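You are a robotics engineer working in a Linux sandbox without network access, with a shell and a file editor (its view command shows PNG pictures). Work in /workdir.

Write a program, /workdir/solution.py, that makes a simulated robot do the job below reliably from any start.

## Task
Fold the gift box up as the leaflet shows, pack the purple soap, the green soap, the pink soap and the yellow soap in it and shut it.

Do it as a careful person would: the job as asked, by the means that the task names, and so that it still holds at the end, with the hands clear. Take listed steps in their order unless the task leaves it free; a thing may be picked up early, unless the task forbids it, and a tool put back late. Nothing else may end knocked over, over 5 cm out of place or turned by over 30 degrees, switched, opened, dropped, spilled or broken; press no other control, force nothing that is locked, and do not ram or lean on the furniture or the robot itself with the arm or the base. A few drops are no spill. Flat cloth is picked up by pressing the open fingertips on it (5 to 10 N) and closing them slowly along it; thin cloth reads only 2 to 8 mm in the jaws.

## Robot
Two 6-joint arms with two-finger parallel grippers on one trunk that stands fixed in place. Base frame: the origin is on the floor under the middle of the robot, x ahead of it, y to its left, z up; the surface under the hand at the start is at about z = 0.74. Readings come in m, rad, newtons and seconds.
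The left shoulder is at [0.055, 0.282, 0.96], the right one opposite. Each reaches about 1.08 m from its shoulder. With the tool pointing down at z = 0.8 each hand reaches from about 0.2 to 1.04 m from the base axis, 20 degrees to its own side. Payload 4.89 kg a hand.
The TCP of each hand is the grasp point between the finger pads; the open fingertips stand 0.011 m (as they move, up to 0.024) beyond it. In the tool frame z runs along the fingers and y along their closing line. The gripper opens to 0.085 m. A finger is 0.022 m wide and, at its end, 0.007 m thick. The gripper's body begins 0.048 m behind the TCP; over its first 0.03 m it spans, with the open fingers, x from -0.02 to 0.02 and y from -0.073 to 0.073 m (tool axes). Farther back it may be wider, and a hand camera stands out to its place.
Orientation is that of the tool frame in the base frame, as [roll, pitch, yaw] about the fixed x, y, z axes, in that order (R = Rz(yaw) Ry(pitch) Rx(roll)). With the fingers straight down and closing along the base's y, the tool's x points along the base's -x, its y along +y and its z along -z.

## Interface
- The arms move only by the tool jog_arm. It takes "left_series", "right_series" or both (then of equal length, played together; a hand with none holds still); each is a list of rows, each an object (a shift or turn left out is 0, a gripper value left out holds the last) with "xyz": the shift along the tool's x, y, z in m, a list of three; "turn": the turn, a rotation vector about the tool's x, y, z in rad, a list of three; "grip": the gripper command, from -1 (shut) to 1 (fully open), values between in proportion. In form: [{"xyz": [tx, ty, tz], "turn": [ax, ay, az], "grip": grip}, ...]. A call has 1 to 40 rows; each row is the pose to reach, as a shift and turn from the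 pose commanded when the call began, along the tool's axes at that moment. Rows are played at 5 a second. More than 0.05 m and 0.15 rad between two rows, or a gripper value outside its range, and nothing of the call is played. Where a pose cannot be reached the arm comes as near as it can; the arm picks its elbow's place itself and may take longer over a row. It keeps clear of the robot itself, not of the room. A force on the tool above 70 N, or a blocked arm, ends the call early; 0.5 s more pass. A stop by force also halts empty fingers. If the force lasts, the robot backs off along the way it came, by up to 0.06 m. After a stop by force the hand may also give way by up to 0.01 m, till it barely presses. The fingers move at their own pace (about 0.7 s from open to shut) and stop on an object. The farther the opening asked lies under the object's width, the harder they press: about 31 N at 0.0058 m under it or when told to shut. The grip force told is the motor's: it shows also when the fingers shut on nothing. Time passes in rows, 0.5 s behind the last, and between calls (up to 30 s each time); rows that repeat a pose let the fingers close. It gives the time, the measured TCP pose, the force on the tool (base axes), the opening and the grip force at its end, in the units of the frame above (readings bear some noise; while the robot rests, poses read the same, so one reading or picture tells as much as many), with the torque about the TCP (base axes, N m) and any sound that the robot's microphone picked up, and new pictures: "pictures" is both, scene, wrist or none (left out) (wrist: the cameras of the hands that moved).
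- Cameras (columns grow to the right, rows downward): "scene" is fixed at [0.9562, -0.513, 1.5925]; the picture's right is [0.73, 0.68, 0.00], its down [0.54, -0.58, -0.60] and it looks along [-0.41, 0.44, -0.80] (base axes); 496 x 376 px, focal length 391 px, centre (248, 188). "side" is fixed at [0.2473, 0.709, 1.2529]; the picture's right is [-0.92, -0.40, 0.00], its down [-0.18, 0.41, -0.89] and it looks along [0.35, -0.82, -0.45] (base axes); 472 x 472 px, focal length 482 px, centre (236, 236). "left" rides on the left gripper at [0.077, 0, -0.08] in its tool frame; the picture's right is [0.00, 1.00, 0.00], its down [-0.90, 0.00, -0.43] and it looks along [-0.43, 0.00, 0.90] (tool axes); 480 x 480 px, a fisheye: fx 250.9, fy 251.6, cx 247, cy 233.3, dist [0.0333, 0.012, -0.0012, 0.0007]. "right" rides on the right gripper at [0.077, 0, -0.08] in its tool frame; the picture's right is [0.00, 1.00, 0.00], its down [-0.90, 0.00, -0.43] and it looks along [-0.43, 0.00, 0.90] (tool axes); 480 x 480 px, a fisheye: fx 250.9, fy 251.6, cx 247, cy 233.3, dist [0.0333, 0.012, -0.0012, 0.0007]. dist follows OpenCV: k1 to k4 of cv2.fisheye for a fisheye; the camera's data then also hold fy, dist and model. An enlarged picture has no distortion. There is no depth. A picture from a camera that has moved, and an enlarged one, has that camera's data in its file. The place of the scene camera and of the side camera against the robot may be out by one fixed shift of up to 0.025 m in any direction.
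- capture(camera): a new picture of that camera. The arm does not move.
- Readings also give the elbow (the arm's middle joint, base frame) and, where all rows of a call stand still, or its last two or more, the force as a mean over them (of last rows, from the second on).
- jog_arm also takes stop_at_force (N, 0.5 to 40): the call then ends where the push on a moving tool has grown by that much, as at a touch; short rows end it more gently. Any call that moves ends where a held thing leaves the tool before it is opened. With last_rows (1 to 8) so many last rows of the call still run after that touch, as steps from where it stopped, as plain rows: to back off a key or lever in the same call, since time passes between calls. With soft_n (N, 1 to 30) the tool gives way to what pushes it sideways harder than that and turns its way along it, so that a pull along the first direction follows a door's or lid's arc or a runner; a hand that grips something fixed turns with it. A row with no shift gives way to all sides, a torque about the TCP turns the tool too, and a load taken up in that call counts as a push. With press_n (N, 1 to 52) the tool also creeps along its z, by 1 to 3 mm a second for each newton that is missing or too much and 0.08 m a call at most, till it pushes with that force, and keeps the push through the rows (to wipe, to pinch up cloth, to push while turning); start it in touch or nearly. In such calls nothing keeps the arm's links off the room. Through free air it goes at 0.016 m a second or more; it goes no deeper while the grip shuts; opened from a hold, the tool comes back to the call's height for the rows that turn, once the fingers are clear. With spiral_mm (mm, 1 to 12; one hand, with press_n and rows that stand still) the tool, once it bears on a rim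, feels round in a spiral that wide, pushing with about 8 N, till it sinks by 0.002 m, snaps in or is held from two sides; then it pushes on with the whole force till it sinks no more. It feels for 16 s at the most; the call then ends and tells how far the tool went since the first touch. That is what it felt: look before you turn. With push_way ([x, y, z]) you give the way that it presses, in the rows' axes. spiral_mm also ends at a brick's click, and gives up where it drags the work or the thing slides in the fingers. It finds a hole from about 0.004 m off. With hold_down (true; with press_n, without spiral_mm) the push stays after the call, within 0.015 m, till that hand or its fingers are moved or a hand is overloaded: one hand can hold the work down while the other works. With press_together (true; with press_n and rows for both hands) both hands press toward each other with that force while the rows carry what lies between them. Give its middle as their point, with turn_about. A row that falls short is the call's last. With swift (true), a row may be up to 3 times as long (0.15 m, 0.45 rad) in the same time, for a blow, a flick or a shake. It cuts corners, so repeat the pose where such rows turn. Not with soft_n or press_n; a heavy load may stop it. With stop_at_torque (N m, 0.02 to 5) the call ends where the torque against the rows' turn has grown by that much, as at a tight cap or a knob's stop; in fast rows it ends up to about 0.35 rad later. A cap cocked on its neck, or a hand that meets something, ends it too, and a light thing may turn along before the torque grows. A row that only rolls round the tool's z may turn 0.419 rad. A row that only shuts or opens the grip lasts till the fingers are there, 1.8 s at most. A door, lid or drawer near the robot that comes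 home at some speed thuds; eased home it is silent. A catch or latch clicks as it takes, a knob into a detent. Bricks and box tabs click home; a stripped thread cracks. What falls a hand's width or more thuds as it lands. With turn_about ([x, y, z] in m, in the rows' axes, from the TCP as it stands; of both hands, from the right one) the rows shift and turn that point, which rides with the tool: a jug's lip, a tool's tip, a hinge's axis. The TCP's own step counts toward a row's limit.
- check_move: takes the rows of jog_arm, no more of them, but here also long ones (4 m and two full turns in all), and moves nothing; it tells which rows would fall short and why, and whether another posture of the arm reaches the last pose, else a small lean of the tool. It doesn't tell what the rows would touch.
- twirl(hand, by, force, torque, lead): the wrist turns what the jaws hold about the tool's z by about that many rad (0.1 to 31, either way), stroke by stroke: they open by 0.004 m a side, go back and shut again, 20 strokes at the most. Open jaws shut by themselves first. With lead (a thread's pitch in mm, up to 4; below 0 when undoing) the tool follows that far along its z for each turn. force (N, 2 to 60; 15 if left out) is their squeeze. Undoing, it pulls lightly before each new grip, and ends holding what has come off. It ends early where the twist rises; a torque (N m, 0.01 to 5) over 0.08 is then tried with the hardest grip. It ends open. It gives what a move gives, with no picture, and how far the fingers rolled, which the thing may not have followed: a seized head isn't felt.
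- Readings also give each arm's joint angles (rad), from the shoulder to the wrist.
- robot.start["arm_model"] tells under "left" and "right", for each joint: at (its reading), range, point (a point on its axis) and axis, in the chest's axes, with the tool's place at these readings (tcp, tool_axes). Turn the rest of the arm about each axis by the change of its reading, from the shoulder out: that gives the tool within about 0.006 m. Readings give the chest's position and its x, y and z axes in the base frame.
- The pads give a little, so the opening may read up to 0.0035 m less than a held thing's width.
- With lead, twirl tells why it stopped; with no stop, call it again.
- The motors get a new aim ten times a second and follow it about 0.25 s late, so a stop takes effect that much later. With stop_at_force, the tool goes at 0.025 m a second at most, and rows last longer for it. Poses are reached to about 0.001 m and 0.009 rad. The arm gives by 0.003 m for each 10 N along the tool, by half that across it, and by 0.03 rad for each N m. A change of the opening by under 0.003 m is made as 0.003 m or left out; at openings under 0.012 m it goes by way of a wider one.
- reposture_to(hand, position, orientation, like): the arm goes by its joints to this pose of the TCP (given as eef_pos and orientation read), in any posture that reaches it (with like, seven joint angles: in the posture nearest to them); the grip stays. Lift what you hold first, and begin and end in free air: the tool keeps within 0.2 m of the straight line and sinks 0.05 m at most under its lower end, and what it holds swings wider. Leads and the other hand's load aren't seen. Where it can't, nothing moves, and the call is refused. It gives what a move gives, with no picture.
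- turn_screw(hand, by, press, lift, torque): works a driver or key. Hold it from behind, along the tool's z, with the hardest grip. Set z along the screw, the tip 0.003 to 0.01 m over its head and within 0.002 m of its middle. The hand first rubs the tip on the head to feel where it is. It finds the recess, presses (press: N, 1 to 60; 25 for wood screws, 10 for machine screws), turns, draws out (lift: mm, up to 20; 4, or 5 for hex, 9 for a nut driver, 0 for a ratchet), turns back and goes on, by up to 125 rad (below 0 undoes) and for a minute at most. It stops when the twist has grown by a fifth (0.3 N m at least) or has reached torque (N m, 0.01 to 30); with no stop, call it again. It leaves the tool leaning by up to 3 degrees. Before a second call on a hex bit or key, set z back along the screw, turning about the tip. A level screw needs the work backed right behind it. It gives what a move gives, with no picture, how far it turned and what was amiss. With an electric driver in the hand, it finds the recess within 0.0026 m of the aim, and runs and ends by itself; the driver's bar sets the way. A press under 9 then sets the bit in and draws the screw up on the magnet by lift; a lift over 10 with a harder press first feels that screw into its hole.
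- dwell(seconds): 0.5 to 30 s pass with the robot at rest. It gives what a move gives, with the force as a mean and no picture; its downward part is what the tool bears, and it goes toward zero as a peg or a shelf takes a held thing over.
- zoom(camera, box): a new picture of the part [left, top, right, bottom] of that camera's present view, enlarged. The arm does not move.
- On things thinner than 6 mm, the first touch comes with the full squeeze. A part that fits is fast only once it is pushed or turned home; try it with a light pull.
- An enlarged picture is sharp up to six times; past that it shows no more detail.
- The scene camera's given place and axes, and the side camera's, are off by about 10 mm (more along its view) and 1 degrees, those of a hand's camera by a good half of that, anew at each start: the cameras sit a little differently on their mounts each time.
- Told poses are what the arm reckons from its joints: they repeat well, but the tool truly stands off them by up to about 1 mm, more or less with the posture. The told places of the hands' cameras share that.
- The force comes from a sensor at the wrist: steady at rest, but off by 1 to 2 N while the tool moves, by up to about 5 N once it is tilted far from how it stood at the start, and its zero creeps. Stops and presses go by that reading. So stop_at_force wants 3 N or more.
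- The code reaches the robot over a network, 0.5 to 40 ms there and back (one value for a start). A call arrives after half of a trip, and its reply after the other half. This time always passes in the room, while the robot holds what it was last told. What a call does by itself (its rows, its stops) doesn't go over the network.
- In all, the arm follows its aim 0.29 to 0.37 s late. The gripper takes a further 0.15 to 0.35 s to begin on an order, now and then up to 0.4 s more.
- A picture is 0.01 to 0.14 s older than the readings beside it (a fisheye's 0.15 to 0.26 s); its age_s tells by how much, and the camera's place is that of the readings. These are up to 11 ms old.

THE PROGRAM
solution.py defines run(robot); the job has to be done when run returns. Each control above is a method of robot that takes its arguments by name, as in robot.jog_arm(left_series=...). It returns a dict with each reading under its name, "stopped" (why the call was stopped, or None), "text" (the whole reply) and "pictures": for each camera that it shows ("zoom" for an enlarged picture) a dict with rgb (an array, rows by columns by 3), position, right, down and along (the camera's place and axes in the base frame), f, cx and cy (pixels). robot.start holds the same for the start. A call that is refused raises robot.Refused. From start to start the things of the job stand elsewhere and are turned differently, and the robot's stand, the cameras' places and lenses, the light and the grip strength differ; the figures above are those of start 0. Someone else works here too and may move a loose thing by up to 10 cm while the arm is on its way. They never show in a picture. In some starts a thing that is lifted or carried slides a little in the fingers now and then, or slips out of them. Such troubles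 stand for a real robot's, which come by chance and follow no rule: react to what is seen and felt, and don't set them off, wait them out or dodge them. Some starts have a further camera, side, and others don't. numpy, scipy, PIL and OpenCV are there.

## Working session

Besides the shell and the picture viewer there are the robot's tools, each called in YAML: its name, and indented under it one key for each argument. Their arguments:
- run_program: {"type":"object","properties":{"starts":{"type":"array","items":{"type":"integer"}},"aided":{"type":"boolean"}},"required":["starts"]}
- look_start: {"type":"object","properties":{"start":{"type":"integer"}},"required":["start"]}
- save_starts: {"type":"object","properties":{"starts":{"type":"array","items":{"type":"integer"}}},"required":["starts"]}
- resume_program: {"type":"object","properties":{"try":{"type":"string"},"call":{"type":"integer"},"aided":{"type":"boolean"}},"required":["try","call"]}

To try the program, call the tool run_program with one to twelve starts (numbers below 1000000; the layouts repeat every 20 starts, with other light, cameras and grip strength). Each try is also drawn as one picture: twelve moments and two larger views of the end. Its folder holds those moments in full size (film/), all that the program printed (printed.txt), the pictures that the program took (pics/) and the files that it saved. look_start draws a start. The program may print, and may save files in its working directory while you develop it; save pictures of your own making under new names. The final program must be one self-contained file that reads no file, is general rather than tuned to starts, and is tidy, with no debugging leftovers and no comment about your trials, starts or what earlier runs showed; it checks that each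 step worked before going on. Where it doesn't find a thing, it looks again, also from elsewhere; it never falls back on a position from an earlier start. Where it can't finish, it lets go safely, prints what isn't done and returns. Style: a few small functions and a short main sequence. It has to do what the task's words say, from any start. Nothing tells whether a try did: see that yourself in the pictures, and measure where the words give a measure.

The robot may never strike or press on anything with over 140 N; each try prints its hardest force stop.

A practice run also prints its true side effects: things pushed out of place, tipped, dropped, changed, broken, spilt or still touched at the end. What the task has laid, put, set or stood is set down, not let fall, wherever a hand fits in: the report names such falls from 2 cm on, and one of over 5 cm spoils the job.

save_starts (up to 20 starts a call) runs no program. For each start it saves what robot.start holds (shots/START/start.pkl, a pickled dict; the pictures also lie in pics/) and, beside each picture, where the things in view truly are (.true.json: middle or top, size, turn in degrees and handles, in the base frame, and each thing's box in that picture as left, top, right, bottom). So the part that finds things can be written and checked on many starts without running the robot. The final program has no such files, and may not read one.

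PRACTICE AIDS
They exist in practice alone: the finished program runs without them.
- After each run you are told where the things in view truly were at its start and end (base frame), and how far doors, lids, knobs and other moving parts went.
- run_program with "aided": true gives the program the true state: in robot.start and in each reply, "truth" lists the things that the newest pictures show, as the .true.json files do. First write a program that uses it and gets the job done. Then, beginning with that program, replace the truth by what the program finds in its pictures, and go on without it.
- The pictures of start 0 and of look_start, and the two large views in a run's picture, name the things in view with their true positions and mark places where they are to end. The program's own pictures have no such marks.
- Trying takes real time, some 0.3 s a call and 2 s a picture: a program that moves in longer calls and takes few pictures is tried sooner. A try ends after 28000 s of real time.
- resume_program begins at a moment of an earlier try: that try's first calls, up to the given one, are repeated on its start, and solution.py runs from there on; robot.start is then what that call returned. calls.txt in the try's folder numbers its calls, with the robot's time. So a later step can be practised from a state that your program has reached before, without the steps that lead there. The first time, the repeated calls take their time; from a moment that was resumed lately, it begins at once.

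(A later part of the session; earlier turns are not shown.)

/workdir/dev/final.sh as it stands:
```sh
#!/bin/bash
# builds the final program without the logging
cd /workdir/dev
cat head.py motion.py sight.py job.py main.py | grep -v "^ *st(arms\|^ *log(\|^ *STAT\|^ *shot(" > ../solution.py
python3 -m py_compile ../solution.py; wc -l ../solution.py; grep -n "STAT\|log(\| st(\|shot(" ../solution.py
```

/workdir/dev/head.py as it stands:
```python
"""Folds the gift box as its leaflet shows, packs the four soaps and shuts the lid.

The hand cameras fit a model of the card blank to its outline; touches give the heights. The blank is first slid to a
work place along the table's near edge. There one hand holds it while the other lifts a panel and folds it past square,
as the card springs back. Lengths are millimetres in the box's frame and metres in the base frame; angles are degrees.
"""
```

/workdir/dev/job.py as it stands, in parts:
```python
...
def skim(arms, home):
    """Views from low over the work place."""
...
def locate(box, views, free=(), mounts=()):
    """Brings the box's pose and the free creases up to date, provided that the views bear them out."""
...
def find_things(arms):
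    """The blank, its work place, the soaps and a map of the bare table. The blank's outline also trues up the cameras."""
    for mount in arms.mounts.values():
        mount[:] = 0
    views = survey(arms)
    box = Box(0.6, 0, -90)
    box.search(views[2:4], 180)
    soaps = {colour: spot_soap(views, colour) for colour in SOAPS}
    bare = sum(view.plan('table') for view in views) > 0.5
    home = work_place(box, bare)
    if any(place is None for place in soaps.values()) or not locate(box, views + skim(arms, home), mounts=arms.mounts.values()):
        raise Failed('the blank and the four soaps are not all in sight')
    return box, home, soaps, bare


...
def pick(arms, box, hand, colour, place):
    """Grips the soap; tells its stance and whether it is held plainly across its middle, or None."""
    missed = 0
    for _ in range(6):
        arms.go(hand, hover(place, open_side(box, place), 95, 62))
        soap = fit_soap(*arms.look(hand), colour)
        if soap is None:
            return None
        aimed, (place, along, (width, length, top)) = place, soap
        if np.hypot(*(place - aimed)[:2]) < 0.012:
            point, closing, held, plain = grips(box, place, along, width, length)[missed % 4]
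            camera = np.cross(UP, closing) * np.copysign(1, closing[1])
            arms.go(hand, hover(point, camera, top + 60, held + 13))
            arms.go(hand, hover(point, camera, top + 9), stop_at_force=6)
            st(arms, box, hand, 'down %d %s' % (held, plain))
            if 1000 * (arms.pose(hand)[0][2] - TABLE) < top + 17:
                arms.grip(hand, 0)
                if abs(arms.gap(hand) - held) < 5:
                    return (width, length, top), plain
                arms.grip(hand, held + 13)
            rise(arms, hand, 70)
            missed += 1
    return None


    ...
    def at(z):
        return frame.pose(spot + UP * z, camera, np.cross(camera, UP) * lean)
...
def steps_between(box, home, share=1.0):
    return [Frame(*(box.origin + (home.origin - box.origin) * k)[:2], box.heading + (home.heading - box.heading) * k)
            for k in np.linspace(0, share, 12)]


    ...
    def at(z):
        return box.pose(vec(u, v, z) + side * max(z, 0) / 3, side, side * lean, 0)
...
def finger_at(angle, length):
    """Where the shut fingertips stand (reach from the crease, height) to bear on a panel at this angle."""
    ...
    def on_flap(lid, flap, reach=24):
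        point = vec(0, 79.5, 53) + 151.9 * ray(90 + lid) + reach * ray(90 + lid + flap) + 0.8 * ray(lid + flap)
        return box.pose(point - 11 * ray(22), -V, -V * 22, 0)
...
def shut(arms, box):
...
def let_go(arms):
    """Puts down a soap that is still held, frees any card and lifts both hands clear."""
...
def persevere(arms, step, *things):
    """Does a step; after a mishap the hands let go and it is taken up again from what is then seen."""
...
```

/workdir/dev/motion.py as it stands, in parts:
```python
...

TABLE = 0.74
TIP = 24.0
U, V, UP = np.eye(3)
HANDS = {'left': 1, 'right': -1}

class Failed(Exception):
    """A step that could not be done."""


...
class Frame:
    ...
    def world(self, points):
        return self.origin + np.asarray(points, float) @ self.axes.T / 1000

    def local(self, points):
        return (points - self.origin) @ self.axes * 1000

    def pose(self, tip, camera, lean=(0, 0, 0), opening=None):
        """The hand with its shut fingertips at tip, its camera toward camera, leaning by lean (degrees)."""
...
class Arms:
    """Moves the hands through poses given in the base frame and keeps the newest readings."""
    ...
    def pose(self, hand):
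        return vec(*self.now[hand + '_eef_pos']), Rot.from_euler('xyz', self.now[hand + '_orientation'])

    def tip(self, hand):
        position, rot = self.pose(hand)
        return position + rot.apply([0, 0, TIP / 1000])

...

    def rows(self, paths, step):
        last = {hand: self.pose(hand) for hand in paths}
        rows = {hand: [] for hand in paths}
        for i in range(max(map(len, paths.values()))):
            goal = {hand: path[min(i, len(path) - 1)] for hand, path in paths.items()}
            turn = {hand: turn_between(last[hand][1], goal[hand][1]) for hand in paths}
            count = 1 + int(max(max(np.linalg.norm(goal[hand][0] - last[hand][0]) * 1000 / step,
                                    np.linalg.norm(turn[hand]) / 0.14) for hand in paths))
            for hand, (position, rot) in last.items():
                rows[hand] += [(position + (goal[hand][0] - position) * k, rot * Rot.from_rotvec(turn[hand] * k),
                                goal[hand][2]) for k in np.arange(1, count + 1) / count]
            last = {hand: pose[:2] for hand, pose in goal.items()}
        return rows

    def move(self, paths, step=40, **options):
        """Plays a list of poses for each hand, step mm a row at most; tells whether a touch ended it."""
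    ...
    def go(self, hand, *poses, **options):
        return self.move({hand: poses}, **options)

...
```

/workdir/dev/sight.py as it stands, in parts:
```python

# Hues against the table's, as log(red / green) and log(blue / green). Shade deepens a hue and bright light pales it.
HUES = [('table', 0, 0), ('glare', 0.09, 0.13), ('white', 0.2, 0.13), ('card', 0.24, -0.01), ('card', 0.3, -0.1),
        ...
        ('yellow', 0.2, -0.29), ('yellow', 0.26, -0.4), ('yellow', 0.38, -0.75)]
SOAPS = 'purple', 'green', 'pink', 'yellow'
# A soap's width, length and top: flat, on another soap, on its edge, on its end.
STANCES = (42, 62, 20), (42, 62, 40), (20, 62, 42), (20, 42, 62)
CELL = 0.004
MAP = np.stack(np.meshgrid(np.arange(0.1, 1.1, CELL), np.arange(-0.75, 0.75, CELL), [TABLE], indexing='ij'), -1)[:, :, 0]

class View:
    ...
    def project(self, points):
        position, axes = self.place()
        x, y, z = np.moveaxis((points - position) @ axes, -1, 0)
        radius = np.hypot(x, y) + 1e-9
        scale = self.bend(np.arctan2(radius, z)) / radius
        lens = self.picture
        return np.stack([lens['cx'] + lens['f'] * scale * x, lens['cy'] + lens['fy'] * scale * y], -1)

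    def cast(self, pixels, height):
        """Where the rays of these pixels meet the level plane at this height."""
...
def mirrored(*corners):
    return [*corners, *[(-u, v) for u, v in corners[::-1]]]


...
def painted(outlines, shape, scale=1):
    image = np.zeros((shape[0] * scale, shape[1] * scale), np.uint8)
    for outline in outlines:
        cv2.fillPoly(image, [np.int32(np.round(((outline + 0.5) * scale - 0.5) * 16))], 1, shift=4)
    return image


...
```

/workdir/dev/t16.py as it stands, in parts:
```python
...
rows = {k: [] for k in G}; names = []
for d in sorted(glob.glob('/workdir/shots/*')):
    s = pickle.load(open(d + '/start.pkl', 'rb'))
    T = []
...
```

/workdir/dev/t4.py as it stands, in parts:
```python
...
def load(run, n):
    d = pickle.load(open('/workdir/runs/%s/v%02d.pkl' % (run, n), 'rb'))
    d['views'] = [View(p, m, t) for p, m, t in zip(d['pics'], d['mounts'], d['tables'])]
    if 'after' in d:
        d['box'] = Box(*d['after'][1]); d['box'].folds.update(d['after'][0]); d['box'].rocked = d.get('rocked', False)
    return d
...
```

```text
truly, at the start (base frame, m): gift box middle [0.747, 0.013, 0.741], turned 153.0 degrees; soap middle [0.866, 0.205, 0.75], turned -126.0 degrees; gift box inside top [0.746, 0.012, 0.742], turned 153.0 degrees; soap middle [0.61, 0.43, 0.75], turned -10.0 degrees; soap middle [0.744, -0.386, 0.75], turned -111.0 degrees; soap middle [0.764, -0.494, 0.75], turned -46.0 degrees; gift box lid flap middle [0.608, -0.259, 0.741], turned to 0.0 degrees (shut 90.0, open 0.0); gift box right front ear middle [0.696, 0.159, 0.741], turned to -0.0 degrees (shut 90.0, open 0.0); gift box left lid wing middle [0.742, -0.222, 0.741], turned to 0.0 degrees (shut 90.0, open 0.0); gift box lid middle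 [0.652, -0.172, 0.741], turned to 0.0 degrees (shut 90.0, open 0.0); gift box right side middle [0.647, 0.064, 0.741], turned to -0.0 degrees (shut 90.0, open 0.0); gift box right lid wing middle [0.559, -0.128, 0.741], turned to 0.0 degrees (shut 90.0, open 0.0); gift box back wall middle [0.699, -0.081, 0.741], turned to -0.0 degrees (shut 90.0, open 0.0); gift box left back ear middle [0.799, -0.131, 0.741], turned to 0.0 degrees (shut 90.0, open 0.0); gift box right back ear middle [0.6, -0.03, 0.741], turned to 0.0 degrees (shut 90.0, open 0.0); gift box front wall middle [0.795, 0.107, 0.741], turned to -0.0 degrees (shut 90.0, open 0.0)
truly, at the end (base frame, m): gift box middle [0.645, 0.029, 0.741], turned -180.0 degrees; soap middle [0.675, 0.06, 0.752], turned 91.0 degrees; gift box inside top [0.645, 0.028, 0.742], turned -180.0 degrees; soap middle [0.612, 0.06, 0.752], turned -91.0 degrees; soap middle [0.675, -0.006, 0.752], turned -89.0 degrees; soap middle [0.612, -0.007, 0.752], turned 91.0 degrees; gift box back wall middle [0.645, -0.051, 0.767], turned to 88.8 degrees (shut 90.0, open 0.0); gift box lid middle [0.645, 0.025, 0.793], turned to 91.0 degrees (shut 90.0, open 0.0); gift box right back ear middle [0.587, -0.048, 0.767], turned to 89.5 degrees (shut 90.0, open 0.0); gift box left back ear middle [0.704, -0.048, 0.767], turned to 89.5 degrees (shut 90.0, open 0.0); gift box right lid wing middle [0.564, 0.028, 0.773], turned to 93.1 degrees (shut 90.0, open 0.0); gift box left lid wing middle [0.726, 0.029, 0.773], turned to 93.9 degrees (shut 90.0, open 0.0); gift box right side middle [0.559, 0.029, 0.767], turned to 89.2 degrees (shut 90.0, open 0.0); gift box left side middle [0.731, 0.03, 0.767], turned to 89.2 degrees (shut 90.0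, open 0.0); gift box wall top middle [0.645, 0.107, 0.793], turned to 88.5 degrees (shut 90.0, open 0.0); gift box lid flap middle [0.645, 0.101, 0.772], turned to 89.0 degrees (shut 90.0, open 0.0)
truly, parts that move: gift box lid flap turns from 90 (shut) to 0 (open) degrees: 0 at the start, 0 to 103 on the way, 89 at the end; gift box right front ear turns from 90 (shut) to 0 (open) degrees: -0 at the start, -4.9 to 151.4 on the way, 89.6 at the end; gift box left lid wing turns from 90 (shut) to 0 (open) degrees: 0 at the start, 0 to 157.3 on the way, 93.9 at the end; gift box lid turns from 90 (shut) to 0 (open) degrees: 0 at the start, 0 to 91 on the way, 91 at the end; gift box right side turns from 90 (shut) to 0 (open) degrees: -0 at the start, -0 to 140 on the way, 89.2 at the end; gift box right lid wing turns from 90 (shut) to 0 (open) degrees: 0 at the start, 0 to 156 on the way, 93.1 at the end; gift box back wall turns from 90 (shut) to 0 (open) degrees: -0 at the start, -2.1 to 90.5 on the way, 88.8 at the end; gift box left back ear turns from 90 (shut) to 0 (open) degrees: 0 at the start, -9.2 to 150.6 on the way, 89.5 at the end
The box is folded, packed and shut.

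start 310: the program ran to its end; ended at 903 s after 474 calls; force stops 0; side effects: none; picture: runs/052_start310/film.png
truly, at the start (base frame, m): gift box middle [0.719, 0.068, 0.741], turned -170.0 degrees; soap middle [0.915, 0.146, 0.75], turned -158.0 degrees; gift box inside top [0.72, 0.067, 0.742], turned -170.0 degrees; soap middle [0.824, 0.313, 0.75], turned 131.0 degrees; soap middle [0.792, -0.398, 0.75], turned 108.0 degrees; soap middle [0.623, -0.32, 0.75], turned 107.0 degrees; gift box lid flap middle [0.772, -0.233, 0.741], turned to 0.0 degrees (shut 90.0, open 0.0); gift box right front ear middle [0.591, 0.153, 0.741], turned to -0.0 degrees (shut 90.0, open 0.0); gift box inner wall middle [0.691, 0.227, 0.741], turned to -0.0 degrees (shut 90.0, open 0.0); gift box wall top middle [0.696, 0.2, 0.741], turned to -0.0 degrees (shut 90.0, open 0.0); gift box front wall middle [0.701, 0.172, 0.741], turned to -0.0 degrees (shut 90.0, open 0.0); gift box right lid wing middle [0.655, -0.158, 0.741], turned to 0.0 degrees (shut 90.0, open 0.0); gift box right side middle [0.609, 0.048, 0.741], turned to -0.0 degrees (shut 90.0, open 0.0); gift box lid middle [0.755, -0.137, 0.741], turned to 0.0 degrees (shut 90.0, open 0.0); gift box left lid wing middle [0.857, -0.122, 0.741], turned to 0.0 degrees (shut 90.0, open 0.0); gift box left front ear middle [0.811, 0.192, 0.741], turned to -0.0 degrees (shut 90.0, open 0.0)
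truly, at the end (base frame, m): gift box middle [0.693, 0.024, 0.741], turned -179.0 degrees; soap middle [0.723, 0.052, 0.752], turned 91.0 degrees; gift box inside top [0.693, 0.022, 0.742], turned -179.0 degrees; soap middle [0.66, 0.052, 0.752], turned 91.0 degrees; soap middle [0.724, -0.012, 0.752], turned -89.0 degrees; soap middle [0.662, -0.012, 0.752], turned -88.0 degrees; gift box back wall middle [0.695, -0.057, 0.767], turned to 87.7 degrees (shut 90.0, open 0.0); gift box lid middle [0.694, 0.018, 0.794], turned to 91.9 degrees (shut 90.0, open 0.0); gift box right back ear middle [0.636, -0.055, 0.767], turned to 89.5 degrees (shut 90.0, open 0.0); gift box left back ear middle [0.754, -0.053, 0.767], turned to 89.5 degrees (shut 90.0, open 0.0); gift box right lid wing middle [0.612, 0.02, 0.773], turned to 92.4 degrees (shut 90.0, open 0.0); gift box left lid wing middle [0.775, 0.023, 0.773], turned to 92.8 degrees (shut 90.0, open 0.0); gift box right side middle [0.607, 0.022, 0.767], turned to 89.2 degrees (shut 90.0, open 0.0); gift box left side middle [0.78, 0.025, 0.767], turned to 89.2 degrees (shut 90.0, open 0.0); gift box wall top middle [0.692, 0.101, 0.793], turned to 87.7 degrees (shut 90.0, open 0.0); gift box front wall middle [0.692, 0.103, 0.767], turned to 89.5 degrees (shut 90.0, open 0.0)
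truly, parts that move: gift box lid flap turns from 90 (shut) to 0 (open) degrees: 0 at the start, 0 to 101.9 on the way, 87.9 at the end; gift box right front ear turns from 90 (shut) to 0 (open) degrees: -0 at the start, -5.5 to 153.7 on the way, 89.6 at the end; gift box inner wall turns from 90 (shut) to 0 (open) degrees: -0 at the start, -0 to 127.7 on the way, 91.5 at the end; gift box wall top turns from 90 (shut) to 0 (open) degrees: -0 at the start, -0 to 89.2 on the way, 87.7 at the end; gift box front wall turns from 90 (shut) to 0 (open) degrees: -0 at the start, -0 to 90.5 on the way, 89.5 at the end; gift box right lid wing turns from 90 (shut) to 0 (open) degrees: 0 at the start, 0 to 155.7 on the way, 92.4 at the end; gift box right side turns from 90 (shut) to 0 (open) degrees: -0 at the start, -0 to 140.3 on the way, 89.2 at the end; gift box lid turns from 90 (shut) to 0 (open) degrees: 0 at the start, 0 to 91.9 on the way, 91.9 at the end
The box is folded, packed and shut.

start 311: the program ran to its end; ended at 912 s after 484 calls; force stops 0; side effects: none; picture: runs/052_start311/film.png
truly, at the start (base frame, m): gift box middle [0.714, 0.169, 0.741], turned 142.0 degrees; soap middle [0.549, 0.446, 0.75], turned 140.0 degrees; gift box inside top [0.713, 0.168, 0.742], turned 142.0 degrees; soap middle [0.81, 0.367, 0.75], turned 143.0 degrees; soap middle [0.62, -0.23, 0.75], turned 6.0 degrees; soap middle [0.788, -0.235, 0.75], turned 13.0 degrees; gift box left lid wing middle [0.665, -0.061, 0.741], turned to 0.0 degrees (shut 90.0, open 0.0); gift box right front ear middle [0.691, 0.321, 0.741], turned to -0.0 degrees (shut 90.0, open 0.0); gift box lid middle [0.586, 0.005, 0.741], turned to 0.0 degrees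 (shut 90.0, open 0.0); gift box lid flap middle [0.526, -0.072, 0.741], turned to -0.0 degrees (shut 90.0, open 0.0); gift box left back ear middle [0.738, 0.017, 0.741], turned to 0.0 degrees (shut 90.0, open 0.0); gift box back wall middle [0.649, 0.085, 0.741], turned to -0.0 degrees (shut 90.0, open 0.0); gift box inner wall middle [0.814, 0.296, 0.741], turned to -0.0 degrees (shut 90.0, open 0.0); gift box wall top middle [0.797, 0.274, 0.741], turned to -0.0 degrees (shut 90.0, open 0.0); gift box front wall middle [0.779, 0.252, 0.741], turned to -0.0 degrees (shut 90.0, open 0.0); gift box right side middle [0.626, 0.238, 0.741], turned to -0.0 degrees (shut 90.0, open 0.0)
truly, at the end (base frame, m): gift box middle [0.659, 0.026, 0.741], turned 179.0 degrees; soap middle [0.628, 0.056, 0.752], turned 89.0 degrees; gift box inside top [0.659, 0.024, 0.742], turned 179.0 degrees; soap middle [0.691, 0.056, 0.752], turned 90.0 degrees; soap middle [0.628, -0.009, 0.752], turned 89.0 degrees; soap middle [0.691, -0.01, 0.752], turned 89.0 degrees; gift box back wall middle [0.658, -0.055, 0.767], turned to 87.7 degrees (shut 90.0, open 0.0); gift box lid middle [0.659, 0.02, 0.793], turned to 92.1 degrees (shut 90.0, open 0.0); gift box right back ear middle [0.6, -0.051, 0.767], turned to 89.5 degrees (shut 90.0, open 0.0); gift box left back ear middle [0.717, -0.052, 0.767], turned to 89.5 degrees (shut 90.0, open 0.0); gift box right lid wing middle [0.578, 0.025, 0.773], turned to 93.0 degrees (shut 90.0, open 0.0); gift box left lid wing middle [0.741, 0.023, 0.773], turned to 92.8 degrees (shut 90.0, open 0.0); gift box right side middle [0.573, 0.027, 0.767], turned to 89.2 degrees (shut 90.0, open 0.0); gift box left side middle [0.746, 0.025, 0.767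], turned to 89.2 degrees (shut 90.0, open 0.0); gift box wall top middle [0.66, 0.103, 0.793], turned to 86.7 degrees (shut 90.0, open 0.0); gift box front wall middle [0.66, 0.106, 0.767], turned to 89.5 degrees (shut 90.0, open 0.0)
truly, parts that move: gift box left lid wing turns from 90 (shut) to 0 (open) degrees: 0 at the start, 0 to 156.5 on the way, 92.8 at the end; gift box right front ear turns from 90 (shut) to 0 (open) degrees: -0 at the start, -9.2 to 153.5 on the way, 89.6 at the end; gift box lid turns from 90 (shut) to 0 (open) degrees: 0 at the start, 0 to 92.1 on the way, 92.1 at the end; gift box lid flap turns from 90 (shut) to 0 (open) degrees: -0 at the start, -0 to 104.2 on the way, 87.7 at the end; gift box left back ear turns from 90 (shut) to 0 (open) degrees: 0 at the start, -5.4 to 153.4 on the way, 89.5 at the end; gift box back wall turns from 90 (shut) to 0 (open) degrees: -0 at the start, -0.6 to 90.5 on the way, 87.7 at the end; gift box inner wall turns from 90 (shut) to 0 (open) degrees: -0 at the start, -0 to 126.9 on the way, 92.5 at the end; gift box wall top turns from 90 (shut) to 0 (open) degrees: -0 at the start, -0 to 88.2 on the way, 86.7 at the end
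The box is folded, packed and shut.
```

```bash
cd /workdir; ls runs/052_start306 runs/052_start306/film; head -5 runs/052_start306/calls.txt | cut -c1-200; grep -il "left the tool" runs/052_start*/* 2>/dev/null | head
```

```text
runs/052_start306:
calls.txt
film
film.png
pics
printed.txt
solution.py

runs/052_start306/film:
00_0s.png
01_36s.png
02_73s.png
03_115s.png
04_162s.png
05_234s.png
06_338s.png
07_470s.png
08_646s.png
09_754s.png
10_885s.png
11_989s.png
1 1.6 s jog_arm
2 2.8 s jog_arm
3 5.9 s jog_arm
4 6.9 s dwell
5 6.9 s capture
runs/052_start300/solution.py
runs/052_start301/solution.py
runs/052_start302/solution.py
runs/052_start303/solution.py
runs/052_start304/solution.py
runs/052_start305/solution.py
runs/052_start306/solution.py
runs/052_start307/solution.py
runs/052_start308/solution.py
runs/052_start309/solution.py
```

View /workdir/runs/052_start306/film.png

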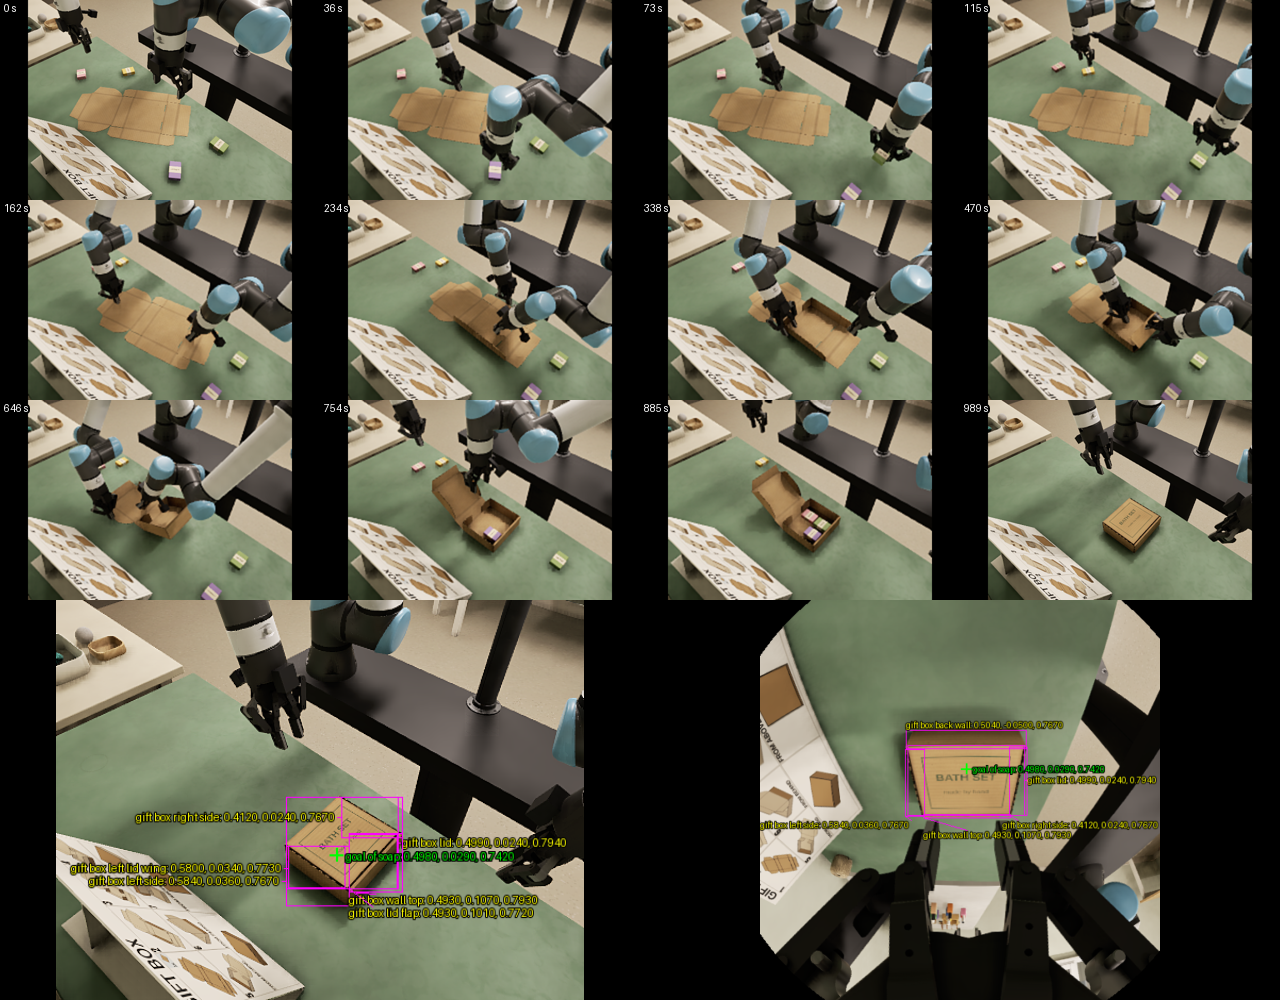

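```bash
cd /workdir/dev; awk 'length > 124 {print FILENAME": "FNR": "$0}' head.py motion.py sight.py job.py | grep -v "STAT\|log("
```

```text
motion.py: 158:             count = min(40, *(next((i for i, row in enumerate(rows[hand]) if (base[hand][1].inv() * row[1]).magnitude() > 2.6),
sight.py: 44:         return self.picture['position'] + axes @ self.mount[:3] / 1000, axes @ Rot.from_rotvec(np.radians(self.mount[3:])).as_matrix()
sight.py: 85:              'inner': ('top', (0, -136.4), -V, mirrored((30, -186.1), (31, -188), (63, -188), (64, -186.1), (80.7, -186.1), (83.5, -136.4))),
sight.py: 139:     """What is known of the box: its pose, its creases' angles, whether it is rocked back onto its lid, and what it holds."""
sight.py: 175:         return sum(weight * (shape * view.masks[name]).sum() for view, shape in zip(views, shapes) for name, weight in weights.items())
sight.py: 249:         face, foot = (((view.cast(view.project(soap.world([(u, v, z) for u, v in corners])), TABLE + 0.02) - spot) @ ways).max(0)
job.py: 92:     if any(place is None for place in soaps.values()) or not locate(box, views + skim(arms, home), mounts=arms.mounts.values()):
job.py: 116:     """The ways to take a soap, those with most room for the fingers first: place, closing way, width, and if it is plain."""
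job.py: 148:     """Lowers the soap till it touches, and lets go unless that was too high up. One that stood is leant over to lie flat."""
job.py: 187:     passed = painted([(frame.world(corners) - MAP[0, 0])[:, 1::-1] / CELL for frame in steps_between(box, home)], bare.shape)
job.py: 229:         arms.move({hand: [pose(hand, frame, box.local(arms.tip(hand))[2]) for frame in way] for hand in sides}, step=10, press_n=8)
job.py: 329:     arms.go(hand, *[at(*finger_at(angle, length)) for angle in np.linspace(top, 90, 5)], at(45, length - 10), at(45, 95), step=15)
job.py: 429:     for stage in ((-100, 38, 38, 40), (-83.5, 35, 38, 40), (-83.5, 33, 27, 35), (-83, 31, 14, 26), (-82, 29, 5, 17), (-82, 25, 0, 12)):
job.py: 592:     """Raises a lid that lies pressed flat by its flap, on which the finger must not slide, and creases the back wall anew."""
job.py: 617:     arms.go(front, *[on_flap(*stage) for stage in ((63, 90), (64, 105), (68, 105), (72, 105), (75, 105), (78, 104))], step=4)
```

```bash
cd /workdir/dev; python3 - <<'E'
def edit(name, *pairs):
    s = open(name).read()
    for a, b in pairs:
        assert s.count(a) == 1, (name, s.count(a), a)
        s = s.replace(a, b)
    open(name, 'w').write(s)
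edit('motion.py',
('''TABLE = 0.74
TIP = 24.0
''', '''TABLE = 0.74
TIP = 24.0  # from the grasp point to the shut fingertips
'''),
('''

class Failed(Exception):''', '''

# Moving

class Failed(Exception):'''),
('''    def rows(self, paths, step):
''', '''    def rows(self, paths, step):
        """Each hand's path, cut into equally many short steps."""
'''),
('''            count = min(40, *(next((i for i, row in enumerate(rows[hand]) if (base[hand][1].inv() * row[1]).magnitude() > 2.6),
                                   len(rows[hand])) for hand in rows))
            series = {}
''', '''            far_round = [i for hand in rows for i, (_, rot, _) in enumerate(rows[hand])
                         if (base[hand][1].inv() * rot).magnitude() > 2.6]
            count, series = min(40, *map(len, rows.values()), *far_round), {}
'''))
edit('sight.py',
('''# Hues against the table's''', '''# Seeing

SOAPS = 'purple', 'green', 'pink', 'yellow'
# Hues against the table's'''),
('''SOAPS = 'purple', 'green', 'pink', 'yellow'
# A soap's''', '''# A soap's'''),
('''CELL = 0.004
''', '''# The map: points on the table, CELL metres apart.
CELL = 0.004
'''),
('''        return self.picture['position'] + axes @ self.mount[:3] / 1000, axes @ Rot.from_rotvec(np.radians(self.mount[3:])).as_matrix()
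''', '''        turn = Rot.from_rotvec(np.radians(self.mount[3:])).as_matrix()
        return self.picture['position'] + axes @ self.mount[:3] / 1000, axes @ turn
'''),
('''mirrored((30, -186.1), (31, -188), (63, -188), (64, -186.1), (80.7, -186.1), (83.5, -136.4))),''',
 '''mirrored((30, -186.1), (31, -188), (63, -188), (64, -186.1),
                                                        (80.7, -186.1), (83.5, -136.4))),'''),
('''"""What is known of the box: its pose, its creases' angles, whether it is rocked back onto its lid, and what it holds."""''',
 '''"""What is known of the box: its pose, its creases' angles, if it is rocked back onto its lid, and what it holds."""'''),
('''        return sum(weight * (shape * view.masks[name]).sum() for view, shape in zip(views, shapes) for name, weight in weights.items())
''', '''        return sum(weight * (shape * view.masks[name]).sum()
                   for view, shape in zip(views, shapes) for name, weight in weights.items())
'''),
('''        face, foot = (((view.cast(view.project(soap.world([(u, v, z) for u, v in corners])), TABLE + 0.02) - spot) @ ways).max(0)
                      for z in (top, 0))
''', '''        drawn = [view.project(soap.world([(u, v, z) for u, v in corners])) for z in (top, 0)]
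        face, foot = (((view.cast(pixels, TABLE + 0.02) - spot) @ ways).max(0) for pixels in drawn)
'''))
edit('job.py',
('''    if any(place is None for place in soaps.values()) or not locate(box, views + skim(arms, home), mounts=arms.mounts.values()):
        raise Failed('the blank and the four soaps are not all in sight')
''', '''    if any(place is None for place in soaps.values()):
        raise Failed('the four soaps are not all in sight')
    if not locate(box, views + skim(arms, home), mounts=arms.mounts.values()):
        raise Failed('the blank is not in sight')
'''),
('''    for mount in arms.mounts.values():
        mount[:] = 0
''', '''    arms.table_hues.clear()
    for mount in arms.mounts.values():
        mount[:] = 0
'''),
('''"""The ways to take a soap, those with most room for the fingers first: place, closing way, width, and if it is plain."""''',
 '''"""The ways to take a soap, the roomiest first: place, closing way, width, and if it is across the middle."""'''),
('''"""Lowers the soap till it touches, and lets go unless that was too high up. One that stood is leant over to lie flat."""''',
 '''"""Lowers the soap till it touches and lets go, unless that was too high. One that stood is leant to lie flat."""'''),
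('''    passed = painted([(frame.world(corners) - MAP[0, 0])[:, 1::-1] / CELL for frame in steps_between(box, home)], bare.shape)
    apart = cv2.distanceTransform(1 - passed, cv2.DIST_L2, 5) * CELL
''', '''    passed = [(frame.world(corners) - MAP[0, 0])[:, 1::-1] / CELL for frame in steps_between(box, home)]
    apart = cv2.distanceTransform(1 - painted(passed, bare.shape), cv2.DIST_L2, 5) * CELL
'''),
('''        arms.move({hand: [pose(hand, frame, box.local(arms.tip(hand))[2]) for frame in way] for hand in sides}, step=10, press_n=8)
''', '''        slide = {hand: [pose(hand, frame, box.local(arms.tip(hand))[2]) for frame in way] for hand in sides}
        arms.move(slide, step=10, press_n=8)
'''),
('''    arms.go(hand, *[at(*finger_at(angle, length)) for angle in np.linspace(top, 90, 5)], at(45, length - 10), at(45, 95), step=15)
''', '''    release = [at(*finger_at(angle, length)) for angle in np.linspace(top, 90, 5)]
    arms.go(hand, *release, at(45, length - 10), at(45, 95), step=15)
'''),
('''(-83.5, 33, 27, 35), (-83, 31, 14, 26), (-82, 29, 5, 17), (-82, 25, 0, 12)):''', '''(-83.5, 33, 27, 35),
                  (-83, 31, 14, 26), (-82, 29, 5, 17), (-82, 25, 0, 12)):'''),
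('''"""Raises a lid that lies pressed flat by its flap, on which the finger must not slide, and creases the back wall anew."""''',
 '''"""Takes up a lid that lies pressed flat, without sliding on its flap, and creases the back wall anew."""'''),
('''    arms.go(front, *[on_flap(*stage) for stage in ((63, 90), (64, 105), (68, 105), (72, 105), (75, 105), (78, 104))], step=4)
''', '''    tuck = (63, 90), (64, 105), (68, 105), (72, 105), (75, 105), (78, 104)
    arms.go(front, *[on_flap(*stage) for stage in tuck], step=4)
'''),
('''# Soaps
''', '''# Handling soaps and making room
'''))
E
cat > main.py <<'E'


def run(robot):
    arms, undone = Arms(robot), 'folded, packed or shut'
    try:
        box, home, soaps, bare = persevere(arms, find_things)
        persevere(arms, clear_work_place, box, home, soaps, bare)
        persevere(arms, fold_sides, box, home)
        for fold in (fold_ears, fold_front, raise_back_wall, fold_lid_panels):
            persevere(arms, fold, box)
        undone = 'packed or shut'
        persevere(arms, pack, box, soaps)
        undone = 'shut'
        persevere(arms, shut, box)
    except Failed as trouble:
        print(f'The box is not {undone} ({trouble}).')
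    else:
        let_go(arms)
        print('The box is folded, packed and shut.')
E
./final.sh; python3 - <<'E'
# the tidied program must give the same calls and fits as the one that ran
import pickle, glob, numpy as np
G = []
for f in ('/workdir/dev/solution_052.py', '/workdir/solution.py'):
    g = {}; exec(open(f).read(), g); G.append(g)
s = pickle.load(open(sorted(glob.glob('/workdir/shots/*'))[0] + '/start.pkl', 'rb'))
out = []
for g in G:
    calls = []
    class R:
        start = s
        def jog_arm(self, **a): calls.append(a); return {'stopped': None, 'text': ''}
    arms = g['Arms'](R()); rng = np.random.default_rng(1)
    for _ in range(40):
        arms.move({h: [g['hover'](rng.uniform(0.3, 0.7, 2), g['vec'](*rng.normal(size=2), 0), 200, 30) for _ in range(rng.integers(1, 4))] for h in list(g['HANDS'])[:rng.integers(1, 3)]})
    fits = []
    for f in sorted(glob.glob('/workdir/runs/050_start171/v*.pkl'))[30:60]:
        d = pickle.load(open(f, 'rb')); v = g['View'](d['pics'][0], d['mounts'][0], d['tables'][0])
        if 'colour' in d: fits.append(repr(g['fit_soap'](v, d['colour'])))
        else:
            b = g['Box'](*d['before'][1]); b.folds.update(d['before'][0]); fits.append((g['locate'](b, [v], d['free']), b.heading))
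    out.append((calls, fits))
print(len(out[0][0]), out[0][0] == out[1][0], len(out[0][1]), out[0][1] == out[1][1])
E
cp ../solution.py solution_053.py; awk '{print length}' ../solution.py | sort -n | tail -1; grep -n "open(\|pickle\|truth\|start " ../solution.py | head; grep -n "#" ../solution.py
```

```text
1160 ../solution.py
215:# Hues against the table's, as log(red / green) and log(blue / green). Shade deepens a hue and bright light pales it.
232:        hue = np.log((rgb[..., ::2] + 8) / (rgb[..., 1:2] + 8))
70 True 30 True
124
54:    if angle > 2 and (start * Rot.from_rotvec(turn / 2)).apply(U)[0] > 0:
402:        start = np.hstack([self.origin[:2] * 1000, self.heading, [self.folds[name] for name in free], *mounts])
762:    start = hinge + out * (length + 10)
763:    arms.go(hand, corner_at(box, start + UP * 100, side), corner_at(box, start + UP * 6, side))
764:    arms.go(hand, corner_at(box, start - UP * 5, side), step=2, stop_at_force=3)
16:TIP = 24.0  # from the grasp point to the shut fingertips
21:# Moving
212:# Seeing
215:# Hues against the table's, as log(red / green) and log(blue / green). Shade deepens a hue and bright light pales it.
219:# A soap's width, length and top: flat, on another soap, on its edge, on its end.
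221:# The map: points on the table, CELL metres apart.
475:# Finding things
571:# Handling soaps and making room
707:# Folding
988:# Packing and shutting
1120:# The job
```

run_program:
  starts: [312,313,314,315,316,317,318,319,4033,4036,4035,4026]

```text
start 312: the program ran to its end; ended at 851 s after 449 calls; force stops 1, the hardest at 70 N; side effects: none; picture: runs/053_start312/film.png
truly, at the start (base frame, m): gift box middle [0.615, 0.032, 0.741], turned 166.0 degrees; soap middle [0.751, 0.37, 0.75], turned -112.0 degrees; gift box inside top [0.615, 0.031, 0.742], turned 166.0 degrees; soap middle [0.531, 0.218, 0.751], turned 79.0 degrees; soap middle [0.722, -0.523, 0.75], turned -36.0 degrees; soap middle [0.71, -0.399, 0.75], turned -105.0 degrees; gift box left lid wing middle [0.664, -0.198, 0.741], turned to 0.0 degrees (shut 90.0, open 0.0); gift box lid flap middle [0.542, -0.265, 0.741], turned to 0.0 degrees (shut 90.0, open 0.0); gift box right front ear middle [0.532, 0.162, 0.741], turned to -0.0 degrees (shut 90.0, open 0.0); gift box lid middle [0.565, -0.17, 0.741], turned to -0.0 degrees (shut 90.0, open 0.0); gift box front wall middle [0.64, 0.135, 0.741], turned to -0.0 degrees (shut 90.0, open 0.0); gift box right side middle [0.506, 0.059, 0.741], turned to -0.0 degrees (shut 90.0, open 0.0); gift box wall top middle [0.647, 0.162, 0.741], turned to 0.0 degrees (shut 90.0, open 0.0); gift box inner wall middle [0.654, 0.189, 0.741], turned to 0.0 degrees (shut 90.0, open 0.0); gift box left back ear middle [0.698, -0.097, 0.741], turned to 0.0 degrees (shut 90.0, open 0.0); gift box back wall middle [0.59, -0.071, 0.741], turned to -0.0 degrees (shut 90.0, open 0.0)
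truly, at the end (base frame, m): gift box middle [0.662, 0.029, 0.741], turned 179.0 degrees; soap middle [0.693, 0.057, 0.752], turned 89.0 degrees; gift box inside top [0.662, 0.028, 0.742], turned 179.0 degrees; soap middle [0.631, 0.06, 0.752], turned -90.0 degrees; soap middle [0.692, -0.008, 0.752], turned 89.0 degrees; soap middle [0.63, -0.008, 0.752], turned -91.0 degrees; gift box back wall middle [0.661, -0.051, 0.767], turned to 87.7 degrees (shut 90.0, open 0.0); gift box right back ear middle [0.603, -0.047, 0.767], turned to 89.5 degrees (shut 90.0, open 0.0); gift box lid middle [0.662, 0.024, 0.793], turned to 92.2 degrees (shut 90.0, open 0.0); gift box left back ear middle [0.72, -0.049, 0.767], turned to 89.5 degrees (shut 90.0, open 0.0); gift box right lid wing middle [0.58, 0.028, 0.773], turned to 92.2 degrees (shut 90.0, open 0.0); gift box left lid wing middle [0.743, 0.026, 0.773], turned to 92.8 degrees (shut 90.0, open 0.0); gift box right side middle [0.576, 0.03, 0.767], turned to 89.2 degrees (shut 90.0, open 0.0); gift box left side middle [0.748, 0.028, 0.767], turned to 89.2 degrees (shut 90.0, open 0.0); gift box wall top middle [0.663, 0.107, 0.793], turned to 87.2 degrees (shut 90.0, open 0.0); gift box front wall middle [0.663, 0.109, 0.767], turned to 89.5 degrees (shut 90.0, open 0.0)
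truly, parts that move: gift box left lid wing turns from 90 (shut) to 0 (open) degrees: 0 at the start, 0 to 156.5 on the way, 92.8 at the end; gift box lid flap turns from 90 (shut) to 0 (open) degrees: 0 at the start, 0 to 105.1 on the way, 87.6 at the end; gift box right front ear turns from 90 (shut) to 0 (open) degrees: -0 at the start, -10.9 to 151.9 on the way, 89.6 at the end; gift box lid turns from 90 (shut) to 0 (open) degrees: -0 at the start, -0 to 92.2 on the way, 92.2 at the end; gift box front wall turns from 90 (shut) to 0 (open) degrees: -0 at the start, -0 to 90.5 on the way, 89.5 at the end; gift box right side turns from 90 (shut) to 0 (open) degrees: -0 at the start, -0 to 143 on the way, 89.2 at the end; gift box wall top turns from 90 (shut) to 0 (open) degrees: 0 at the start, 0 to 88.1 on the way, 87.2 at the end; gift box inner wall turns from 90 (shut) to 0 (open) degrees: 0 at the start, 0 to 127.4 on the way, 92 at the end
The box is folded, packed and shut.

start 313: the program ran to its end; ended at 872 s after 477 calls; force stops 0; side effects: none; picture: runs/053_start313/film.png
truly, at the start (base frame, m): gift box middle [0.53, 0.02, 0.741], turned 54.0 degrees; soap middle [0.52, 0.468, 0.75], turned -168.0 degrees; gift box inside top [0.529, 0.021, 0.742], turned 54.0 degrees; soap middle [0.717, 0.227, 0.75], turned -18.0 degrees; soap middle [0.469, -0.269, 0.75], turned -96.0 degrees; soap middle [0.691, -0.404, 0.75], turned 127.0 degrees; gift box left front ear middle [0.551, -0.133, 0.741], turned to -0.0 degrees (shut 90.0, open 0.0); gift box left side middle [0.464, -0.071, 0.741], turned to 0.0 degrees (shut 90.0, open 0.0); gift box front wall middle [0.616, -0.042, 0.741], turned to -0.0 degrees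 (shut 90.0, open 0.0); gift box wall top middle [0.639, -0.058, 0.741], turned to -0.0 degrees (shut 90.0, open 0.0); gift box inner wall middle [0.661, -0.075, 0.741], turned to -0.0 degrees (shut 90.0, open 0.0); gift box right back ear middle [0.51, 0.172, 0.741], turned to 0.0 degrees (shut 90.0, open 0.0); gift box right lid wing middle [0.419, 0.228, 0.741], turned to 0.0 degrees (shut 90.0, open 0.0); gift box right side middle [0.596, 0.111, 0.741], turned to -0.0 degrees (shut 90.0, open 0.0); gift box left back ear middle [0.379, -0.009, 0.741], turned to 0.0 degrees (shut 90.0, open 0.0); gift box right front ear middle [0.682, 0.048, 0.741], turned to -0.0 degrees (shut 90.0, open 0.0)
truly, at the end (base frame, m): gift box middle [0.498, -0.03, 0.741], turned -1.0 degrees; soap middle [0.53, 0.006, 0.752], turned 89.0 degrees; gift box inside top [0.498, -0.029, 0.742], turned -1.0 degrees; soap middle [0.467, 0.008, 0.752], turned -92.0 degrees; soap middle [0.528, -0.06, 0.752], turned -91.0 degrees; soap middle [0.465, -0.059, 0.752], turned -91.0 degrees; gift box back wall middle [0.5, 0.051, 0.767], turned to 87.7 degrees (shut 90.0, open 0.0); gift box lid middle [0.499, -0.024, 0.794], turned to 91.8 degrees (shut 90.0, open 0.0); gift box left back ear middle [0.442, 0.049, 0.767], turned to 89.5 degrees (shut 90.0, open 0.0); gift box right back ear middle [0.559, 0.046, 0.767], turned to 89.5 degrees (shut 90.0, open 0.0); gift box left lid wing middle [0.417, -0.027, 0.773], turned to 92.1 degrees (shut 90.0, open 0.0); gift box right lid wing middle [0.58, -0.03, 0.773], turned to 92.6 degrees (shut 90.0, open 0.0); gift box left side middle [0.412, -0.028, 0.767], turned to 89.2 degrees (shut 90.0, open 0.0); gift box right side middle [0.585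, -0.032, 0.767], turned to 89.2 degrees (shut 90.0, open 0.0); gift box wall top middle [0.497, -0.108, 0.793], turned to 87.4 degrees (shut 90.0, open 0.0); gift box lid flap middle [0.497, -0.101, 0.772], turned to 88.0 degrees (shut 90.0, open 0.0)
truly, parts that move: gift box left front ear turns from 90 (shut) to 0 (open) degrees: -0 at the start, -7.6 to 152.5 on the way, 89.6 at the end; gift box left side turns from 90 (shut) to 0 (open) degrees: 0 at the start, 0 to 141.4 on the way, 89.2 at the end; gift box front wall turns from 90 (shut) to 0 (open) degrees: -0 at the start, -0 to 90.6 on the way, 89.5 at the end; gift box wall top turns from 90 (shut) to 0 (open) degrees: -0 at the start, -0 to 88.9 on the way, 87.4 at the end; gift box inner wall turns from 90 (shut) to 0 (open) degrees: -0 at the start, -0 to 132.3 on the way, 91.8 at the end; gift box right back ear turns from 90 (shut) to 0 (open) degrees: 0 at the start, -6.4 to 151.5 on the way, 89.5 at the end; gift box right lid wing turns from 90 (shut) to 0 (open) degrees: 0 at the start, 0 to 156.7 on the way, 92.6 at the end; gift box right side turns from 90 (shut) to 0 (open) degrees: -0 at the start, -0 to 140.8 on the way, 89.2 at the end
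The box is folded, packed and shut.

start 314: the program ran to its end; ended at 845 s after 445 calls; force stops 0; side effects: none; picture: runs/053_start314/film.png
truly, at the start (base frame, m): gift box middle [0.63, -0.003, 0.741], turned -175.0 degrees; soap middle [0.632, 0.318, 0.75], turned -167.0 degrees; gift box inside top [0.63, -0.004, 0.742], turned -175.0 degrees; soap middle [0.743, 0.394, 0.75], turned -17.0 degrees; soap middle [0.758, -0.332, 0.75], turned 34.0 degrees; soap middle [0.61, -0.435, 0.75], turned -143.0 degrees; gift box right front ear middle [0.509, 0.094, 0.741], turned to -0.0 degrees (shut 90.0, open 0.0); gift box inner wall middle [0.616, 0.158, 0.741], turned to -0.0 degrees (shut 90.0, open 0.0); gift box wall top middle [0.618, 0.131, 0.741], turned to -0.0 degrees (shut 90.0, open 0.0); gift box front wall middle [0.621, 0.102, 0.741], turned to -0.0 degrees (shut 90.0, open 0.0); gift box lid flap middle [0.656, -0.308, 0.741], turned to 0.0 degrees (shut 90.0, open 0.0); gift box right lid wing middle [0.545, -0.222, 0.741], turned to 0.0 degrees (shut 90.0, open 0.0); gift box right side middle [0.518, -0.013, 0.741], turned to -0.0 degrees (shut 90.0, open 0.0); gift box lid middle [0.648, -0.21, 0.741], turned to 0.0 degrees (shut 90.0, open 0.0); gift box left front ear middle [0.732, 0.113, 0.741], turned to -0.0 degrees (shut 90.0, open 0.0); gift box left lid wing middle [0.75, -0.205, 0.741], turned to 0.0 degrees (shut 90.0, open 0.0)
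truly, at the end (base frame, m): gift box middle [0.589, 0.031, 0.741], turned -177.0 degrees; soap middle [0.617, 0.06, 0.752], turned 93.0 degrees; gift box inside top [0.589, 0.029, 0.742], turned -177.0 degrees; soap middle [0.555, 0.056, 0.752], turned -87.0 degrees; soap middle [0.621, -0.003, 0.752], turned 93.0 degrees; soap middle [0.559, -0.007, 0.752], turned -86.0 degrees; gift box back wall middle [0.593, -0.05, 0.767], turned to 87.7 degrees (shut 90.0, open 0.0); gift box lid middle [0.589, 0.025, 0.793], turned to 92.0 degrees (shut 90.0, open 0.0); gift box left back ear middle [0.652, -0.044, 0.767], turned to 89.5 degrees (shut 90.0, open 0.0); gift box right back ear middle [0.535, -0.05, 0.767], turned to 89.5 degrees (shut 90.0, open 0.0); gift box left lid wing middle [0.671, 0.033, 0.773], turned to 92.9 degrees (shut 90.0, open 0.0); gift box right lid wing middle [0.508, 0.025, 0.773], turned to 92.3 degrees (shut 90.0, open 0.0); gift box left side middle [0.675, 0.035, 0.767], turned to 89.2 degrees (shut 90.0, open 0.0); gift box right side middle [0.503, 0.026, 0.767], turned to 89.2 degrees (shut 90.0, open 0.0); gift box wall top middle [0.585, 0.108, 0.793], turned to 86.8 degrees (shut 90.0, open 0.0); gift box front wall middle [0.585, 0.11, 0.767], turned to 89.5 degrees (shut 90.0, open 0.0)
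truly, parts that move: gift box right front ear turns from 90 (shut) to 0 (open) degrees: -0 at the start, -8.6 to 152.4 on the way, 89.6 at the end; gift box inner wall turns from 90 (shut) to 0 (open) degrees: -0 at the start, -0 to 126.4 on the way, 92.4 at the end; gift box wall top turns from 90 (shut) to 0 (open) degrees: -0 at the start, -0 to 88.3 on the way, 86.8 at the end; gift box front wall turns from 90 (shut) to 0 (open) degrees: -0 at the start, -0 to 90.5 on the way, 89.5 at the end; gift box lid flap turns from 90 (shut) to 0 (open) degrees: 0 at the start, 0 to 101.4 on the way, 87.8 at the end; gift box right lid wing turns from 90 (shut) to 0 (open) degrees: 0 at the start, 0 to 155.6 on the way, 92.3 at the end; gift box right side turns from 90 (shut) to 0 (open) degrees: -0 at the start, -0 to 141.9 on the way, 89.2 at the end; gift box lid turns from 90 (shut) to 0 (open) degrees: 0 at the start, 0 to 92 on the way, 92 at the end
The box is folded, packed and shut.

start 315: the program ran to its end; ended at 906 s after 481 calls; force stops 0; side effects: none; picture: runs/053_start315/film.png
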